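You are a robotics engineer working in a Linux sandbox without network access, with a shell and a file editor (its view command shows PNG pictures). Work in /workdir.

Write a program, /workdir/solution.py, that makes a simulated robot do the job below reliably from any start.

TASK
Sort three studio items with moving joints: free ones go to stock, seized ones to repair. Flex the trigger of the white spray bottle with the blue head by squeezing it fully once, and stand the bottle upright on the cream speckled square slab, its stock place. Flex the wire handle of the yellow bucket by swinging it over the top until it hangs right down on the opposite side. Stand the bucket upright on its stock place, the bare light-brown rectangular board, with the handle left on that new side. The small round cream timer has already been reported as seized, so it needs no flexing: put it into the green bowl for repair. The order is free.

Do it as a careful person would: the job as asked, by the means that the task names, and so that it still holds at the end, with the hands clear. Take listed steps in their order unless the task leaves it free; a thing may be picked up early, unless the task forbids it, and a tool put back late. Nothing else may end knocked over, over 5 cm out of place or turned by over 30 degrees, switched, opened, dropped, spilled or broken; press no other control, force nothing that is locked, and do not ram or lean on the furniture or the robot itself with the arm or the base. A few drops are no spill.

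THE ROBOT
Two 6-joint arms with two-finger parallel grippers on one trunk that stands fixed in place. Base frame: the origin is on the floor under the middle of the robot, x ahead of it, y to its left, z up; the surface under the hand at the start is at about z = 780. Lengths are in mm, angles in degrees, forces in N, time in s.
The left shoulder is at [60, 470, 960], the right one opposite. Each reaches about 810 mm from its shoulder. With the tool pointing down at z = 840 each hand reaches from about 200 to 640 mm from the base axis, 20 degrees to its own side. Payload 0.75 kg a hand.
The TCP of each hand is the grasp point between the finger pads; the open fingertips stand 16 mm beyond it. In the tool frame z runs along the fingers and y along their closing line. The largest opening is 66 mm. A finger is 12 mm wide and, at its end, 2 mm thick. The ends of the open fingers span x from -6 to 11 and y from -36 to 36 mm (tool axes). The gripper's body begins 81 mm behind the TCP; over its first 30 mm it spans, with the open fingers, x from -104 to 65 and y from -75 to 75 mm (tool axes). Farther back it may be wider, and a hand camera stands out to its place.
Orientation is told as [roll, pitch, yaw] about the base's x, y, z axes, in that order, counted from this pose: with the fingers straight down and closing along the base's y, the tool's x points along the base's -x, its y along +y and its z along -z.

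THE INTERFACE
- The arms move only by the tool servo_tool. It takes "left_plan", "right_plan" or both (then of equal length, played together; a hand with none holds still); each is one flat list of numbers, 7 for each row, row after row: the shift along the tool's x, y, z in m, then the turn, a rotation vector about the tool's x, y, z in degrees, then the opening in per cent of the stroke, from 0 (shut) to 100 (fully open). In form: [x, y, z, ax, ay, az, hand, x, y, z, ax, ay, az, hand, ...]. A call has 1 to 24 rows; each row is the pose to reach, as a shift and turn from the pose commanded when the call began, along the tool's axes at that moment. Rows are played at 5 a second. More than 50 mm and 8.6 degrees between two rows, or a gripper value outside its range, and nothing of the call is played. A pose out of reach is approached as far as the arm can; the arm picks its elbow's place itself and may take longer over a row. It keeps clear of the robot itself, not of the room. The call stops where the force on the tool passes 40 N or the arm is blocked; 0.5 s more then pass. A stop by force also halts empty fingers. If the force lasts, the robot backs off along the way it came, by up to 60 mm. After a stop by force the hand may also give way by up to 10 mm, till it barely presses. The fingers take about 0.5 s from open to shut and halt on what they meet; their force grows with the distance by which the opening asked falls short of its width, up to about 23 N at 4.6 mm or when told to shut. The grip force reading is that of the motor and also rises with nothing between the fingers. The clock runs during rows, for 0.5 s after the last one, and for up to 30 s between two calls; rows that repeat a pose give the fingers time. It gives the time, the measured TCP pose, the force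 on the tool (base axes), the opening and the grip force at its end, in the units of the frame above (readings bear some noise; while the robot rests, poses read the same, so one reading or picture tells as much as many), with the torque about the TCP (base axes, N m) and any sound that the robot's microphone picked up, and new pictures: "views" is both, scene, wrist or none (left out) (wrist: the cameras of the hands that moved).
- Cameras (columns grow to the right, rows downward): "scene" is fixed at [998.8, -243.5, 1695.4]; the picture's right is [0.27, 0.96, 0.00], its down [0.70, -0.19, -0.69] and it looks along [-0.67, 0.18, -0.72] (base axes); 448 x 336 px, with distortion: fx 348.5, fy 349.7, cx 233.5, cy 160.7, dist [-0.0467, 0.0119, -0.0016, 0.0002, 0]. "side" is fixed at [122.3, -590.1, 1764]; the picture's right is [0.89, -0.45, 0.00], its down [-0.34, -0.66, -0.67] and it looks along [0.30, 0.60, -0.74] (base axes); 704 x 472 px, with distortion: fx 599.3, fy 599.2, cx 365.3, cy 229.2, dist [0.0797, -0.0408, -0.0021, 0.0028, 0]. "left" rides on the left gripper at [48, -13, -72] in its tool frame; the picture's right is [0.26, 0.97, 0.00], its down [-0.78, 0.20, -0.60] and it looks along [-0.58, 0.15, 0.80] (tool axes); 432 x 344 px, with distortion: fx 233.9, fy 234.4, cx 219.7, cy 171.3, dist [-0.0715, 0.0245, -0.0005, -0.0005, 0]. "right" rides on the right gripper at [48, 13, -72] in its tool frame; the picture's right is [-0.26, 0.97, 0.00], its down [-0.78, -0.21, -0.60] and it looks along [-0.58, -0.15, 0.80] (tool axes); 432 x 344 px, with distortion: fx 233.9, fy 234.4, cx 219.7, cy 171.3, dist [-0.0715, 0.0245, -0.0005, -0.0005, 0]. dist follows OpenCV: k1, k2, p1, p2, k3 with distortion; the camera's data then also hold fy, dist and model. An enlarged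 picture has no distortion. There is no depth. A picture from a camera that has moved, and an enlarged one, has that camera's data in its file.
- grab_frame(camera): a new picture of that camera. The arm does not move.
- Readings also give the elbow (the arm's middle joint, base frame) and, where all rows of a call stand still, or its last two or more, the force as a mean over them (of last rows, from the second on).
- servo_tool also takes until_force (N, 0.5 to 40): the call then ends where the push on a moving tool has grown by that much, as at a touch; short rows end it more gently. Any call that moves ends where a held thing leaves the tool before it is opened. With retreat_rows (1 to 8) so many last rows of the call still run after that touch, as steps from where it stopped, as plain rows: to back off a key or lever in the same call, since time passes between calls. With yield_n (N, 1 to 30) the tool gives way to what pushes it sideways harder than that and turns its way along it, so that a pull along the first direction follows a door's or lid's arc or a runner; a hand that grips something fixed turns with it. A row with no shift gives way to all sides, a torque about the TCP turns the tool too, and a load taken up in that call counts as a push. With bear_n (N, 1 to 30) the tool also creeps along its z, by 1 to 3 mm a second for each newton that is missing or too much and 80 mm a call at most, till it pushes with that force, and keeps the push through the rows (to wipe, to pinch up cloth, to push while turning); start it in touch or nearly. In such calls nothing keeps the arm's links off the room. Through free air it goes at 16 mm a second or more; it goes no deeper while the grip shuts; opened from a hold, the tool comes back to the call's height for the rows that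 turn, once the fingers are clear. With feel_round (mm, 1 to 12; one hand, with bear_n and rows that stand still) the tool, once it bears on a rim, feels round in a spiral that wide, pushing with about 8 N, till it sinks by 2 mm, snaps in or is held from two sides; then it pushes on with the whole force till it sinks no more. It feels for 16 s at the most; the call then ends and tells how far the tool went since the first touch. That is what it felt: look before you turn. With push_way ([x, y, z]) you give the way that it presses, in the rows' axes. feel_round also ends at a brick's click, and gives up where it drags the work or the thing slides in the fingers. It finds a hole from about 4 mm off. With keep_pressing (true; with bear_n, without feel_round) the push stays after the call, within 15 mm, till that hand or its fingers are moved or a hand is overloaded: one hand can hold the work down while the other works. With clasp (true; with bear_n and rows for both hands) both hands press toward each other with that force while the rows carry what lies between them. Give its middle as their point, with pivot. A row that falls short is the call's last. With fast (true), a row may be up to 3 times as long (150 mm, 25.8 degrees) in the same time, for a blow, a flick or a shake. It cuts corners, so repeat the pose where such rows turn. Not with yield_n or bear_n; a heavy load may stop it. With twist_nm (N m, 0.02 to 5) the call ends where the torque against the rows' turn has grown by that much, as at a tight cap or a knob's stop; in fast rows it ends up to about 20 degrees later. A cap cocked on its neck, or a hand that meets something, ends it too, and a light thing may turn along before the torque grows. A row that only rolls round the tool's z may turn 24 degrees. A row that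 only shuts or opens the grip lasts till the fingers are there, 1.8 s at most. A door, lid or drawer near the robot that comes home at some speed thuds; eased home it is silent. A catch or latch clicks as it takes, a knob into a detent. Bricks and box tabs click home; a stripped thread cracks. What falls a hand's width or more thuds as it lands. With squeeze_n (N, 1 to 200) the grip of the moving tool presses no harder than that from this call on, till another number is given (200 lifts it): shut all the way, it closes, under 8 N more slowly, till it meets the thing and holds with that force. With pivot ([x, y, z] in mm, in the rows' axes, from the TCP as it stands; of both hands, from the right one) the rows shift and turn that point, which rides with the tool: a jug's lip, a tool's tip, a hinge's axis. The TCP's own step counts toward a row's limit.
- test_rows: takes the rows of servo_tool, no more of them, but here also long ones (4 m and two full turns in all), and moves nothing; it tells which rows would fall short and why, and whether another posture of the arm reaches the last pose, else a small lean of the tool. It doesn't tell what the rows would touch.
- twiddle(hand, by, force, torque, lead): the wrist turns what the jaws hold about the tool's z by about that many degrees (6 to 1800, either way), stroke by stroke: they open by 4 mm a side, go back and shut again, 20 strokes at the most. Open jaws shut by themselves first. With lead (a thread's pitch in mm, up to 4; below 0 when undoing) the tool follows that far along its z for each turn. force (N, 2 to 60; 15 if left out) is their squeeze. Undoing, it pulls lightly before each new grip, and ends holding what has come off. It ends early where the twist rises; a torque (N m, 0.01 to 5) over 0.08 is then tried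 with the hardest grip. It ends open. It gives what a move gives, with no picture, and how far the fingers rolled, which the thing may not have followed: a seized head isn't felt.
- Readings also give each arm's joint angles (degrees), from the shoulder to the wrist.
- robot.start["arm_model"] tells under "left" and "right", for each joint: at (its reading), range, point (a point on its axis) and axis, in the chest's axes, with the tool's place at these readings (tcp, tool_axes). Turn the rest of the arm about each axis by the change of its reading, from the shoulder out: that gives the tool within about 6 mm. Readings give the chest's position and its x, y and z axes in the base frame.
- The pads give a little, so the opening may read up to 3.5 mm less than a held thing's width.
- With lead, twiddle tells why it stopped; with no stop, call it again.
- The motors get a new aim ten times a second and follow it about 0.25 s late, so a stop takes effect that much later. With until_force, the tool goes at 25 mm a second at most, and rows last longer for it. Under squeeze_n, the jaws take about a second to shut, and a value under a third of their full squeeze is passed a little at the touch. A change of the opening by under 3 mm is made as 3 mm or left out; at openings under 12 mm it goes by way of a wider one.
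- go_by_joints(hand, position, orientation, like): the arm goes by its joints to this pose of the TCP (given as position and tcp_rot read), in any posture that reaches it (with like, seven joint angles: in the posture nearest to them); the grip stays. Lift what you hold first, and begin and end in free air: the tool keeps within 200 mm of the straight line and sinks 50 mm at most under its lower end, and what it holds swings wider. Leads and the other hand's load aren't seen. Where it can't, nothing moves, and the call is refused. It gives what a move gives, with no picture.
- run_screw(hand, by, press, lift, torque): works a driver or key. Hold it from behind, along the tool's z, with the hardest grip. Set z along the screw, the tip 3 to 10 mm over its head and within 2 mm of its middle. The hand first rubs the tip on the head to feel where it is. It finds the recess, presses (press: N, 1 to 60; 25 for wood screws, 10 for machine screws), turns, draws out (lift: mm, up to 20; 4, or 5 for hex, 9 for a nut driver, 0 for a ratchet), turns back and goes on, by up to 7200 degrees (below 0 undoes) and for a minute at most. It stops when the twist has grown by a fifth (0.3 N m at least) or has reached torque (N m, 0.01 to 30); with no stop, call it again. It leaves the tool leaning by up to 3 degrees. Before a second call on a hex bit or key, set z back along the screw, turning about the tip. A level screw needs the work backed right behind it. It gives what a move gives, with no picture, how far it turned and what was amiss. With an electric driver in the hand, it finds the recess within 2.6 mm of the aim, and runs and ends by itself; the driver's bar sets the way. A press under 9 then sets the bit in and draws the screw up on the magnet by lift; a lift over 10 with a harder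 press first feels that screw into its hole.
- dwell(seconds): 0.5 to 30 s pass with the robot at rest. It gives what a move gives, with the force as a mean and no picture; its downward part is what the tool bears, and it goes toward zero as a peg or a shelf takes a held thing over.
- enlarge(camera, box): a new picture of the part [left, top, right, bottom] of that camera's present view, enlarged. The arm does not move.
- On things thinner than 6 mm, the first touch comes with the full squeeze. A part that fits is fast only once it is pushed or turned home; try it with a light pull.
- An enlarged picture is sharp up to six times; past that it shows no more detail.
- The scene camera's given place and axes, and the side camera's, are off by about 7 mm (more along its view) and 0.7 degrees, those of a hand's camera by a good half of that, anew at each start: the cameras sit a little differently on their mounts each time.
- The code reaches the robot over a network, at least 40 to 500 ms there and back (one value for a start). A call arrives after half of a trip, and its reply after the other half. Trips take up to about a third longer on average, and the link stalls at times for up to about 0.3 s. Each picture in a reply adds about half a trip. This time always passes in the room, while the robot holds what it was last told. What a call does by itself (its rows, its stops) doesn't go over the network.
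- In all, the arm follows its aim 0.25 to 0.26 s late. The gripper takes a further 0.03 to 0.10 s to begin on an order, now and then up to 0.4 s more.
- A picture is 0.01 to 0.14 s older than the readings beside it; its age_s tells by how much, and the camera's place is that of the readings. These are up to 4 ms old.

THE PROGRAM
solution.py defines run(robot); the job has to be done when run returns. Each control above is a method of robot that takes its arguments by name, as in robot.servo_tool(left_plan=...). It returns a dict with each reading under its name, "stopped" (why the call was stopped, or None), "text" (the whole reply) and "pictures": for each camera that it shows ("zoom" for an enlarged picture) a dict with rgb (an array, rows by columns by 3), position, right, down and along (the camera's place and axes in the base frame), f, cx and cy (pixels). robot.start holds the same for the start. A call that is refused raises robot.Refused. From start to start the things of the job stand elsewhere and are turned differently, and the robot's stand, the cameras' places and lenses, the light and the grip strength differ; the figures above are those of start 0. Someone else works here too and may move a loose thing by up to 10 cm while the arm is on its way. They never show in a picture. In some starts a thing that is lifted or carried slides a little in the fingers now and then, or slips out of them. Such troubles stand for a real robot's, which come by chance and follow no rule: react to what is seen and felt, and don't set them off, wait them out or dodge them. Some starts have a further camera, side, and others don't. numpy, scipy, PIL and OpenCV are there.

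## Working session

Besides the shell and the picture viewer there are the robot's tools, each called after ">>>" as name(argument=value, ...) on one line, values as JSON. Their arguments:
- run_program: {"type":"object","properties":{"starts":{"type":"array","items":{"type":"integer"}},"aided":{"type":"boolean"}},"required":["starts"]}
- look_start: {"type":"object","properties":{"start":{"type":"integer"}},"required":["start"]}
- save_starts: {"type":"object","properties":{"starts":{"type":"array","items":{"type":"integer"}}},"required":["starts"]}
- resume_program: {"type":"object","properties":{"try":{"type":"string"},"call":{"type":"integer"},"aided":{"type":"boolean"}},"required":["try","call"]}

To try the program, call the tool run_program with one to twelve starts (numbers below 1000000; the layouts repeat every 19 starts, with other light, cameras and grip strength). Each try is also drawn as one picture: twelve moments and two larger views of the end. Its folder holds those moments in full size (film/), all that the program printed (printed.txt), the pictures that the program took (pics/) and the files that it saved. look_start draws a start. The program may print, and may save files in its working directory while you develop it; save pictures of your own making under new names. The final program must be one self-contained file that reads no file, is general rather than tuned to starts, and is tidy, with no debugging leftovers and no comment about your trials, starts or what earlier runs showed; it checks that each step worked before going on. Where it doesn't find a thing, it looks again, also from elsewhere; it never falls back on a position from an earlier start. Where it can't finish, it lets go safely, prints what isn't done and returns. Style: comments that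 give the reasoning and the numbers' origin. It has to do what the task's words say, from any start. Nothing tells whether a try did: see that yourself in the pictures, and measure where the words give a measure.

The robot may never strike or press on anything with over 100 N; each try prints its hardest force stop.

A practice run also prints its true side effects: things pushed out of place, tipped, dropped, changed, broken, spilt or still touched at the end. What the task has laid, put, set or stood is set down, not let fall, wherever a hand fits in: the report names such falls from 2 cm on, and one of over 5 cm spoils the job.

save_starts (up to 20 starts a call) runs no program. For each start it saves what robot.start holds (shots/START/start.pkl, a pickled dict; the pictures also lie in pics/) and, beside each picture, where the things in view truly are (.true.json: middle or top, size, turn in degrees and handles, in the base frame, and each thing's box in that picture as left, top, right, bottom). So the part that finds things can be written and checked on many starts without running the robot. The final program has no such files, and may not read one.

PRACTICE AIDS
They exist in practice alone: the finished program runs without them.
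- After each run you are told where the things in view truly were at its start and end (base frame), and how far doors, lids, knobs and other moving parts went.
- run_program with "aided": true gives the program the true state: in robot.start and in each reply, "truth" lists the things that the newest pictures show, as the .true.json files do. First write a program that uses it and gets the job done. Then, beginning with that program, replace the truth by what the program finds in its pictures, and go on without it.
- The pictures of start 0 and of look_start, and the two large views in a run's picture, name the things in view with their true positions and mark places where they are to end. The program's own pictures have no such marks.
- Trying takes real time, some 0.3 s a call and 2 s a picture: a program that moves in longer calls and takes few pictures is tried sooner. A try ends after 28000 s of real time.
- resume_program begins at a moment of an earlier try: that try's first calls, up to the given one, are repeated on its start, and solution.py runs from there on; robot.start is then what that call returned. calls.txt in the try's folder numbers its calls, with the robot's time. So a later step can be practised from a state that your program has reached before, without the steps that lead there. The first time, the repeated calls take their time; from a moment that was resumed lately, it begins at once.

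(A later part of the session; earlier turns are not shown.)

>>> run_program(starts=[3001,3002,3003,3004,3005,3006,3007,3008,3009,3010])

```text
start 3001: the program ran to its end; ended at 261 s after 298 calls; force stops 0; side effects: none; picture: runs/086_start3001/film.png
truly, at the start (base frame, mm): kitchen timer middle [330.0, 155.0, 797.0], turned 57.0 degrees; scrap bowl middle [399.0, 344.0, 806.0], turned 9.0 degrees; reclaim bucket handle middle [347.0, -390.0, 1018.0], turned to 93.0 degrees (shut 93.0, open -93.0); trigger of the water sprayer middle [570.0, -58.0, 939.0], turned to -0.0 degrees (shut 0.0, open 22.0); water sprayer middle [570.0, -87.0, 882.0], turned -90.0 degrees; kiln shelf middle [491.0, 144.0, 785.0], turned 175.0 degrees; reclaim bucket middle [480.0, -390.0, 912.0], turned -90.0 degrees; spare board middle [400.0, -130.0, 783.0], turned -90.0 degrees
truly, at the end (base frame, mm): kitchen timer middle [402.0, 340.0, 804.0], turned 89.0 degrees; scrap bowl middle [400.0, 343.0, 806.0], turned 9.0 degrees; reclaim bucket handle middle [516.0, -186.0, 1025.0], turned to -93.0 degrees (shut 93.0, open -93.0); trigger of the water sprayer middle [437.0, 172.0, 949.0], turned to -0.0 degrees (shut 0.0, open 22.0); water sprayer middle [456.0, 149.0, 892.0], turned -50.0 degrees; kiln shelf middle [491.0, 144.0, 785.0], turned 175.0 degrees; reclaim bucket middle [399.0, -123.0, 919.0], turned -118.0 degrees; spare board middle [400.0, -130.0, 783.0], turned -90.0 degrees; dial middle [402.0, 340.0, 835.0], turned to 0.0 degrees (shut 0.0, open 355.0)
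truly, parts that move: reclaim bucket handle turns from 93 (shut) to -93 (open) degrees: 93 at the start, -93 to 93 on the way, -93 at the end; trigger of the water sprayer turns from 0 (shut) to 22 (open) degrees: -0 at the start, -0 to 22 on the way, -0 at the end; dial turns from 0 (shut) to 355 (open) degrees: 0 at the start, 0 to 0 on the way, 0 at the end
done: timer into the bowl
done: spray bottle flexed and on the slab
done: bucket handle swung over and bucket on the board

start 3002: the program ran to its end; ended at 294 s after 294 calls; force stops 0; side effects: none; picture: runs/086_start3002/film.png
truly, at the start (base frame, mm): kitchen timer middle [304.0, 220.0, 797.0], turned 9.0 degrees; scrap bowl middle [324.0, 389.0, 806.0], turned 92.0 degrees; reclaim bucket handle middle [347.0, -240.0, 1018.0], turned to 93.0 degrees (shut 93.0, open -93.0); trigger of the water sprayer middle [570.0, 92.0, 939.0], turned to -0.0 degrees (shut 0.0, open 22.0); water sprayer middle [570.0, 63.0, 882.0], turned -90.0 degrees; kiln shelf middle [531.0, 311.0, 785.0], turned -85.0 degrees; reclaim bucket middle [480.0, -240.0, 912.0], turned -90.0 degrees; spare board middle [400.0, 20.0, 783.0], turned -90.0 degrees; dial middle [304.0, 220.0, 828.0], turned to 0.0 degrees (shut 0.0, open 355.0)
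truly, at the end (base frame, mm): kitchen timer middle [324.0, 386.0, 804.0], turned 40.0 degrees; scrap bowl middle [324.0, 389.0, 806.0], turned 92.0 degrees; reclaim bucket handle middle [514.0, -40.0, 1025.0], turned to -93.0 degrees (shut 93.0, open -93.0); trigger of the water sprayer middle [509.0, 333.0, 949.0], turned to -0.0 degrees (shut 0.0, open 22.0); water sprayer middle [508.0, 304.0, 892.0], turned -92.0 degrees; kiln shelf middle [531.0, 311.0, 785.0], turned -85.0 degrees; reclaim bucket middle [396.0, 20.0, 919.0], turned -117.0 degrees; spare board middle [400.0, 20.0, 783.0], turned -90.0 degrees; dial middle [324.0, 386.0, 835.0], turned to 0.0 degrees (shut 0.0, open 355.0)
truly, parts that move: reclaim bucket handle turns from 93 (shut) to -93 (open) degrees: 93 at the start, -93 to 93 on the way, -93 at the end; trigger of the water sprayer turns from 0 (shut) to 22 (open) degrees: -0 at the start, -0 to 22 on the way, -0 at the end; dial turns from 0 (shut) to 355 (open) degrees: 0 at the start, 0 to 0 on the way, 0 at the end
done: timer into the bowl
done: spray bottle flexed and on the slab
done: bucket handle swung over and bucket on the board

start 3003: the program ran to its end; ended at 534 s after 358 calls; force stops 0; side effects: none; picture: runs/086_start3003/film.png
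truly, at the start (base frame, mm): kitchen timer middle [324.0, 93.0, 797.0], turned -142.0 degrees; scrap bowl middle [335.0, 275.0, 806.0], turned -120.0 degrees; reclaim bucket handle middle [347.0, -390.0, 1018.0], turned to 93.0 degrees (shut 93.0, open -93.0); trigger of the water sprayer middle [570.0, -58.0, 939.0], turned to -0.0 degrees (shut 0.0, open 22.0); water sprayer middle [570.0, -87.0, 882.0], turned -90.0 degrees; kiln shelf middle [540.0, 174.0, 785.0], turned -171.0 degrees; reclaim bucket middle [480.0, -390.0, 912.0], turned -90.0 degrees; spare board middle [400.0, -130.0, 783.0], turned -90.0 degrees
truly, at the end (base frame, mm): kitchen timer middle [338.0, 276.0, 804.0], turned -122.0 degrees; scrap bowl middle [335.0, 275.0, 806.0], turned -120.0 degrees; reclaim bucket handle middle [516.0, -189.0, 1025.0], turned to -93.0 degrees (shut 93.0, open -93.0); trigger of the water sprayer middle [521.0, 209.0, 949.0], turned to -0.0 degrees (shut 0.0, open 22.0); water sprayer middle [521.0, 179.0, 892.0], turned -90.0 degrees; kiln shelf middle [540.0, 174.0, 785.0], turned -171.0 degrees; reclaim bucket middle [399.0, -127.0, 919.0], turned -118.0 degrees; spare board middle [400.0, -130.0, 783.0], turned -90.0 degrees; dial middle [338.0, 276.0, 835.0], turned to 0.0 degrees (shut 0.0, open 355.0)
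truly, parts that move: reclaim bucket handle turns from 93 (shut) to -93 (open) degrees: 93 at the start, -93 to 93 on the way, -93 at the end; trigger of the water sprayer turns from 0 (shut) to 22 (open) degrees: -0 at the start, -0 to 22 on the way, -0 at the end; dial turns from 0 (shut) to 355 (open) degrees: 0 at the start, 0 to 0 on the way, 0 at the end
timer into the bowl: the timer is no longer where it was; looking again
done: timer into the bowl
done: spray bottle flexed and on the slab
done: bucket handle swung over and bucket on the board

start 3004: the program ran to its end; ended at 357 s after 302 calls; force stops 0; side effects: none; picture: runs/086_start3004/film.png
truly, at the start (base frame, mm): kitchen timer middle [314.0, 222.0, 797.0], turned -2.0 degrees; scrap bowl middle [294.0, 439.0, 806.0], turned 96.0 degrees; reclaim bucket handle middle [297.0, -240.0, 1018.0], turned to 93.0 degrees (shut 93.0, open -93.0); trigger of the water sprayer middle [520.0, 92.0, 939.0], turned to -0.0 degrees (shut 0.0, open 22.0); water sprayer middle [520.0, 63.0, 882.0], turned -90.0 degrees; kiln shelf middle [491.0, 291.0, 785.0], turned 70.0 degrees; reclaim bucket middle [430.0, -240.0, 912.0], turned -90.0 degrees; spare board middle [350.0, 20.0, 783.0], turned -90.0 degrees; dial middle [314.0, 222.0, 828.0], turned to 0.0 degrees (shut 0.0, open 355.0); pat of clay middle [553.0, -496.0, 800.0], turned -2.0 degrees; pat of clay middle [553.0, -400.0, 800.0], turned -90.0 degrees
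truly, at the end (base frame, mm): kitchen timer middle [297.0, 437.0, 804.0], turned 36.0 degrees; scrap bowl middle [294.0, 439.0, 806.0], turned 96.0 degrees; reclaim bucket handle middle [469.0, -40.0, 1025.0], turned to -93.0 degrees (shut 93.0, open -93.0); trigger of the water sprayer middle [474.0, 317.0, 949.0], turned to -0.0 degrees (shut 0.0, open 22.0); water sprayer middle [472.0, 288.0, 892.0], turned -95.0 degrees; kiln shelf middle [491.0, 291.0, 785.0], turned 70.0 degrees; reclaim bucket middle [351.0, 20.0, 919.0], turned -117.0 degrees; spare board middle [350.0, 20.0, 783.0], turned -90.0 degrees; dial middle [297.0, 437.0, 835.0], turned to 0.0 degrees (shut 0.0, open 355.0); pat of clay middle [553.0, -496.0, 800.0], turned -2.0 degrees; pat of clay middle [553.0, -400.0, 800.0], turned -90.0 degrees
truly, parts that move: reclaim bucket handle turns from 93 (shut) to -93 (open) degrees: 93 at the start, -93 to 93 on the way, -93 at the end; trigger of the water sprayer turns from 0 (shut) to 22 (open) degrees: -0 at the start, -0 to 22 on the way, -0 at the end; dial turns from 0 (shut) to 355 (open) degrees: 0 at the start, 0 to 0 on the way, 0 at the end
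done: timer into the bowl
done: spray bottle flexed and on the slab
done: bucket handle swung over and bucket on the board

start 3005: the program ran to its end; ended at 306 s after 332 calls; force stops 0; side effects: none; picture: runs/086_start3005/film.png
truly, at the start (base frame, mm): kitchen timer middle [402.0, 219.0, 797.0], turned 73.0 degrees; scrap bowl middle [354.0, 460.0, 806.0], turned 117.0 degrees; reclaim bucket handle middle [347.0, -240.0, 1018.0], turned to 93.0 degrees (shut 93.0, open -93.0); trigger of the water sprayer middle [570.0, 92.0, 939.0], turned to -0.0 degrees (shut 0.0, open 22.0); water sprayer middle [570.0, 63.0, 882.0], turned -90.0 degrees; kiln shelf middle [553.0, 335.0, 785.0], turned -97.0 degrees; reclaim bucket middle [480.0, -240.0, 912.0], turned -90.0 degrees; spare board middle [400.0, 20.0, 783.0], turned -90.0 degrees; dial middle [402.0, 219.0, 828.0], turned to 0.0 degrees (shut 0.0, open 355.0)
truly, at the end (base frame, mm): kitchen timer middle [355.0, 463.0, 804.0], turned 110.0 degrees; scrap bowl middle [354.0, 460.0, 806.0], turned 117.0 degrees; reclaim bucket handle middle [526.0, -34.0, 1025.0], turned to -93.0 degrees (shut 93.0, open -93.0); trigger of the water sprayer middle [529.0, 367.0, 949.0], turned to -0.0 degrees (shut 0.0, open 22.0); water sprayer middle [529.0, 338.0, 892.0], turned -91.0 degrees; kiln shelf middle [553.0, 335.0, 785.0], turned -97.0 degrees; reclaim bucket middle [408.0, 26.0, 919.0], turned -117.0 degrees; spare board middle [400.0, 20.0, 783.0], turned -90.0 degrees; dial middle [355.0, 463.0, 835.0], turned to 0.0 degrees (shut 0.0, open 355.0)
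truly, parts that move: reclaim bucket handle turns from 93 (shut) to -93 (open) degrees: 93 at the start, -93 to 93 on the way, -93 at the end; trigger of the water sprayer turns from 0 (shut) to 22 (open) degrees: -0 at the start, -0 to 22 on the way, -0 at the end; dial turns from 0 (shut) to 355 (open) degrees: 0 at the start, 0 to 0 on the way, 0 at the end
done: timer into the bowl
done: spray bottle flexed and on the slab
done: bucket handle swung over and bucket on the board

start 3006: the program ran to its end; ended at 325 s after 325 calls; force stops 0; side effects: none; picture: runs/086_start3006/film.png
truly, at the start (base frame, mm): kitchen timer middle [393.0, 163.0, 797.0], turned -102.0 degrees; scrap bowl middle [353.0, 393.0, 806.0], turned -71.0 degrees; reclaim bucket handle middle [347.0, -290.0, 1018.0], turned to 93.0 degrees (shut 93.0, open -93.0); trigger of the water sprayer middle [570.0, 42.0, 939.0], turned to -0.0 degrees (shut 0.0, open 22.0); water sprayer middle [570.0, 13.0, 882.0], turned -90.0 degrees; kiln shelf middle [545.0, 250.0, 785.0], turned -4.0 degrees; reclaim bucket middle [480.0, -290.0, 912.0], turned -90.0 degrees; spare board middle [400.0, -30.0, 783.0], turned -90.0 degrees
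truly, at the end (base frame, mm): kitchen timer middle [355.0, 391.0, 804.0], turned -88.0 degrees; scrap bowl middle [353.0, 393.0, 806.0], turned -71.0 degrees; reclaim bucket handle middle [514.0, -108.0, 1025.0], turned to -93.0 degrees (shut 93.0, open -93.0); trigger of the water sprayer middle [522.0, 274.0, 949.0], turned to -0.0 degrees (shut 0.0, open 22.0); water sprayer middle [523.0, 244.0, 892.0], turned -87.0 degrees; kiln shelf middle [545.0, 250.0, 785.0], turned -4.0 degrees; reclaim bucket middle [396.0, -48.0, 919.0], turned -117.0 degrees; spare board middle [400.0, -30.0, 783.0], turned -90.0 degrees; dial middle [355.0, 391.0, 835.0], turned to 0.0 degrees (shut 0.0, open 355.0)
truly, parts that move: reclaim bucket handle turns from 93 (shut) to -93 (open) degrees: 93 at the start, -93 to 93 on the way, -93 at the end; trigger of the water sprayer turns from 0 (shut) to 22 (open) degrees: -0 at the start, -0 to 22 on the way, -0 at the end; dial turns from 0 (shut) to 355 (open) degrees: 0 at the start, 0 to 0 on the way, 0 at the end
timer into the bowl: the timer is no longer where it was; looking again
done: timer into the bowl
done: spray bottle flexed and on the slab
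done: bucket handle swung over and bucket on the board

start 3007: the program ran to its end; ended at 425 s after 313 calls; force stops 0; side effects: none; picture: runs/086_start3007/film.png
truly, at the start (base frame, mm): kitchen timer middle [313.0, 160.0, 797.0], turned 102.0 degrees; scrap bowl middle [373.0, 400.0, 806.0], turned 15.0 degrees; reclaim bucket handle middle [347.0, -290.0, 1018.0], turned to 93.0 degrees (shut 93.0, open -93.0); trigger of the water sprayer middle [570.0, 42.0, 939.0], turned to -0.0 degrees (shut 0.0, open 22.0); water sprayer middle [570.0, 13.0, 882.0], turned -90.0 degrees; kiln shelf middle [510.0, 220.0, 785.0], turned -90.0 degrees; reclaim bucket middle [480.0, -290.0, 912.0], turned -90.0 degrees; spare board middle [400.0, -30.0, 783.0], turned -90.0 degrees
truly, at the end (base frame, mm): kitchen timer middle [376.0, 404.0, 804.0], turned 140.0 degrees; scrap bowl middle [374.0, 400.0, 806.0], turned 16.0 degrees; reclaim bucket handle middle [520.0, -90.0, 1025.0], turned to -93.0 degrees (shut 93.0, open -93.0); trigger of the water sprayer middle [484.0, 256.0, 949.0], turned to -0.0 degrees (shut 0.0, open 22.0); water sprayer middle [485.0, 227.0, 892.0], turned -88.0 degrees; kiln shelf middle [510.0, 220.0, 785.0], turned -90.0 degrees; reclaim bucket middle [401.0, -32.0, 919.0], turned -116.0 degrees; spare board middle [400.0, -30.0, 783.0], turned -90.0 degrees; dial middle [376.0, 404.0, 835.0], turned to 0.0 degrees (shut 0.0, open 355.0)
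truly, parts that move: reclaim bucket handle turns from 93 (shut) to -93 (open) degrees: 93 at the start, -93 to 93 on the way, -93 at the end; trigger of the water sprayer turns from 0 (shut) to 22 (open) degrees: -0 at the start, -0 to 22 on the way, -0 at the end; dial turns from 0 (shut) to 355 (open) degrees: 0 at the start, 0 to 0 on the way, 0 at the end
done: timer into the bowl
done: spray bottle flexed and on the slab
done: bucket handle swung over and bucket on the board

start 3008: the program ran to its end; ended at 337 s after 317 calls; force stops 0; side effects: none; picture: runs/086_start3008/film.png
truly, at the start (base frame, mm): kitchen timer middle [320.0, 220.0, 797.0], turned 49.0 degrees; scrap bowl middle [294.0, 367.0, 806.0], turned 178.0 degrees; reclaim bucket handle middle [297.0, -240.0, 1018.0], turned to 93.0 degrees (shut 93.0, open -93.0); trigger of the water sprayer middle [520.0, 103.0, 939.0], turned to -0.0 degrees (shut 0.0, open 22.0); water sprayer middle [521.0, 74.0, 882.0], turned -87.0 degrees; kiln shelf middle [490.0, 301.0, 785.0], turned 104.0 degrees; reclaim bucket middle [430.0, -240.0, 912.0], turned -90.0 degrees; spare board middle [350.0, 20.0, 783.0], turned -90.0 degrees; dial middle [320.0, 220.0, 828.0], turned to 0.0 degrees (shut 0.0, open 355.0); pat of clay middle [553.0, -496.0, 800.0], turned -2.0 degrees; pat of clay middle [553.0, -400.0, 800.0], turned -90.0 degrees
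truly, at the end (base frame, mm): kitchen timer middle [293.0, 365.0, 804.0], turned 71.0 degrees; scrap bowl middle [294.0, 367.0, 806.0], turned 178.0 degrees; reclaim bucket handle middle [474.0, -35.0, 1025.0], turned to -93.0 degrees (shut 93.0, open -93.0); trigger of the water sprayer middle [457.0, 332.0, 949.0], turned to -0.0 degrees (shut 0.0, open 22.0); water sprayer middle [463.0, 303.0, 892.0], turned -77.0 degrees; kiln shelf middle [490.0, 301.0, 785.0], turned 104.0 degrees; reclaim bucket middle [351.0, 15.0, 919.0], turned -112.0 degrees; spare board middle [350.0, 20.0, 783.0], turned -90.0 degrees; dial middle [293.0, 365.0, 835.0], turned to -0.0 degrees (shut 0.0, open 355.0); pat of clay middle [553.0, -496.0, 800.0], turned -2.0 degrees; pat of clay middle [553.0, -400.0, 800.0], turned -90.0 degrees
truly, parts that move: reclaim bucket handle turns from 93 (shut) to -93 (open) degrees: 93 at the start, -93 to 93 on the way, -93 at the end; trigger of the water sprayer turns from 0 (shut) to 22 (open) degrees: -0 at the start, -0 to 22 on the way, -0 at the end; dial turns from 0 (shut) to 355 (open) degrees: 0 at the start, 0 to 0 on the way, -0 at the end
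done: timer into the bowl
done: spray bottle flexed and on the slab
done: bucket handle swung over and bucket on the board

start 3009: the program ran to its end; ended at 358 s after 400 calls; force stops 0; side effects: none; picture: runs/086_start3009/film.png
truly, at the start (base frame, mm): kitchen timer middle [390.0, 110.0, 797.0], turned -169.0 degrees; scrap bowl middle [387.0, 283.0, 806.0], turned 55.0 degrees; reclaim bucket handle middle [397.0, -340.0, 1018.0], turned to 93.0 degrees (shut 93.0, open -93.0); trigger of the water sprayer middle [624.0, -41.0, 939.0], turned to -0.0 degrees (shut 0.0, open 22.0); water sprayer middle [624.0, -70.0, 882.0], turned -90.0 degrees; kiln shelf middle [605.0, 189.0, 785.0], turned 8.0 degrees; reclaim bucket middle [530.0, -340.0, 912.0], turned -90.0 degrees; spare board middle [450.0, -80.0, 783.0], turned -90.0 degrees
truly, at the end (base frame, mm): kitchen timer middle [387.0, 283.0, 804.0], turned -148.0 degrees; scrap bowl middle [387.0, 283.0, 806.0], turned 55.0 degrees; reclaim bucket handle middle [561.0, -160.0, 1025.0], turned to -93.0 degrees (shut 93.0, open -93.0); trigger of the water sprayer middle [585.0, 228.0, 949.0], turned to -0.0 degrees (shut 0.0, open 22.0); water sprayer middle [587.0, 198.0, 892.0], turned -86.0 degrees; kiln shelf middle [605.0, 189.0, 785.0], turned 8.0 degrees; reclaim bucket middle [454.0, -82.0, 919.0], turned -126.0 degrees; spare board middle [450.0, -80.0, 783.0], turned -90.0 degrees; dial middle [387.0, 283.0, 835.0], turned to 0.0 degrees (shut 0.0, open 355.0)
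truly, parts that move: reclaim bucket handle turns from 93 (shut) to -93 (open) degrees: 93 at the start, -93 to 93 on the way, -93 at the end; trigger of the water sprayer turns from 0 (shut) to 22 (open) degrees: -0 at the start, -0 to 22 on the way, -0 at the end; dial turns from 0 (shut) to 355 (open) degrees: 0 at the start, 0 to 0 on the way, 0 at the end
done: timer into the bowl
done: spray bottle flexed and on the slab
done: bucket handle swung over and bucket on the board

start 3010: the program ran to its end; ended at 303 s after 325 calls; force stops 0; side effects: none; picture: runs/086_start3010/film.png
truly, at the start (base frame, mm): kitchen timer middle [363.0, 283.0, 797.0], turned 42.0 degrees; scrap bowl middle [445.0, 443.0, 806.0], turned 1.0 degrees; reclaim bucket handle middle [347.0, -240.0, 1018.0], turned to 93.0 degrees (shut 93.0, open -93.0); trigger of the water sprayer middle [570.0, 92.0, 939.0], turned to -0.0 degrees (shut 0.0, open 22.0); water sprayer middle [570.0, 63.0, 882.0], turned -90.0 degrees; kiln shelf middle [510.0, 270.0, 785.0], turned -90.0 degrees; reclaim bucket middle [480.0, -240.0, 912.0], turned -90.0 degrees; spare board middle [400.0, 20.0, 783.0], turned -90.0 degrees; dial middle [363.0, 283.0, 828.0], turned to 0.0 degrees (shut 0.0, open 355.0)
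truly, at the end (base frame, mm): kitchen timer middle [447.0, 445.0, 804.0], turned 62.0 degrees; scrap bowl middle [445.0, 443.0, 806.0], turned 1.0 degrees; reclaim bucket handle middle [517.0, -45.0, 1025.0], turned to -93.0 degrees (shut 93.0, open -93.0); trigger of the water sprayer middle [487.0, 301.0, 949.0], turned to -0.0 degrees (shut 0.0, open 22.0); water sprayer middle [486.0, 272.0, 892.0], turned -92.0 degrees; kiln shelf middle [510.0, 270.0, 785.0], turned -90.0 degrees; reclaim bucket middle [401.0, 19.0, 919.0], turned -119.0 degrees; spare board middle [400.0, 20.0, 783.0], turned -90.0 degrees; dial middle [447.0, 445.0, 835.0], turned to 0.0 degrees (shut 0.0, open 355.0)
truly, parts that move: reclaim bucket handle turns from 93 (shut) to -93 (open) degrees: 93 at the start, -93 to 93 on the way, -93 at the end; trigger of the water sprayer turns from 0 (shut) to 22 (open) degrees: -0 at the start, -0 to 22 on the way, -0 at the end; dial turns from 0 (shut) to 355 (open) degrees: 0 at the start, 0 to 0 on the way, 0 at the end
timer into the bowl: the timer is no longer where it was; looking again
done: timer into the bowl
done: spray bottle flexed and on the slab
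done: bucket handle swung over and bucket on the board
```

```bash
cd /workdir/runs; for r in 081_start381 081_start383 083_start383; do echo $r; grep -B5 -A1 "PRINT timer" $r/log.txt | cut -c1-110; done; ls 086_start3003/pics | head -60 | tr '\n' ' '
```

```text
081_start381
38 30s   track timer True [341.4  92.9 785.9 -55.5  -1.9  -3.2  -0.1] sup 0.90
40 32s   track timer True [333.2  91.3 779.6 -55.3  -1.9  -2.7  -1.1] sup 0.93
42 35s   track timer True [328.4  91.8 779.  -56.1  -1.5  -2.5  -0.9] sup 0.98
48 42s   TRUE timer [ 380.   76.  797. -149.    0.]
48 42s   track timer False [328.4  91.8 779.  -56.1  -1.5  -2.5  -0.9] sup 0.09
48 42s PRINT timer into the bowl: the timer is no longer where it was; looking again
49 45s fingers left (66.0,) {} p [328.   90.8 865.1] q [54. 30. 84.  1. 68. -2.] gap 66.0 grip 0.1
081_start383
40 25s travel left p [ 332.2  264.7 1001.4] q [ 37.  -2. 104.  -0.  78.  -0.] gap 65.9 grip 0.0
41 25s   track timer True [406.2 214.9 773.7 -37.7  -0.6   1.8   0.3] sup 0.87
43 28s   track timer True [403.2 214.5 778.4 -37.7  -1.4   1.8   0.3] sup 0.95
45 29s   TRUE timer [405. 284. 797.  70.   0.]
45 29s   track timer False [403.2 214.5 778.4 -37.7  -1.4   1.8   0.3] sup 0.29
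45 29s PRINT timer into the bowl: the timer is no longer where it was; looking again
46 32s fingers left (66.0,) {} p [403.9 214.4 884.4] q [38. 20. 97. -2. 62.  0.] gap 65.9 grip 0.0
083_start383
41 25s   track timer True [403.7 218.8 766.8 -37.3   1.3   3.   -0.1] sup 0.84
43 28s   track timer True [403.  214.4 778.6 -37.1  -1.2   1.6  -0.3] sup 0.97
45 30s   track timer True [402.2 215.2 779.1 -36.8  -1.    2.   -0.3] sup 0.82
47 32s   TRUE timer [361. 249. 797.  80.   0.]
47 32s   track timer False [402.2 215.2 779.1 -36.8  -1.    2.   -0.3] sup 0.31
47 32s PRINT timer into the bowl: the timer is no longer where it was; looking again
48 34s fingers left (66.0,) {} p [401.6 215.6 864.9] q [38. 21. 99. -2. 59.  2.] gap 65.9 grip 0.1
000_left.json 000_left.png 000_right.json 000_right.png 000_scene.json 000_scene.png 000_side.json 000_side.png 001_scene.json 001_scene.png 002_zoom.json 002_zoom.png 003_side.json 003_side.png 004_zoom.json 004_zoom.png 005_scene.json 005_scene.png 006_zoom.json 006_zoom.png 007_side.json 007_side.png 008_zoom.json 008_zoom.png 009_scene.json 009_scene.png 010_zoom.json 010_zoom.png 011_side.json 011_side.png 012_zoom.json 012_zoom.png 013_scene.json 013_scene.png 014_zoom.json 014_zoom.png 015_side.json 015_side.png 016_zoom.json 016_zoom.png 017_scene.json 017_scene.png 018_zoom.json 018_zoom.png 019_side.json 019_side.png 020_zoom.json 020_zoom.png 021_scene.json 021_scene.png 022_zoom.json 022_zoom.png 023_zoom.json 023_zoom.png 024_zoom.json 024_zoom.png 025_side.json 025_side.png 026_zoom.json 026_zoom.png 
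```

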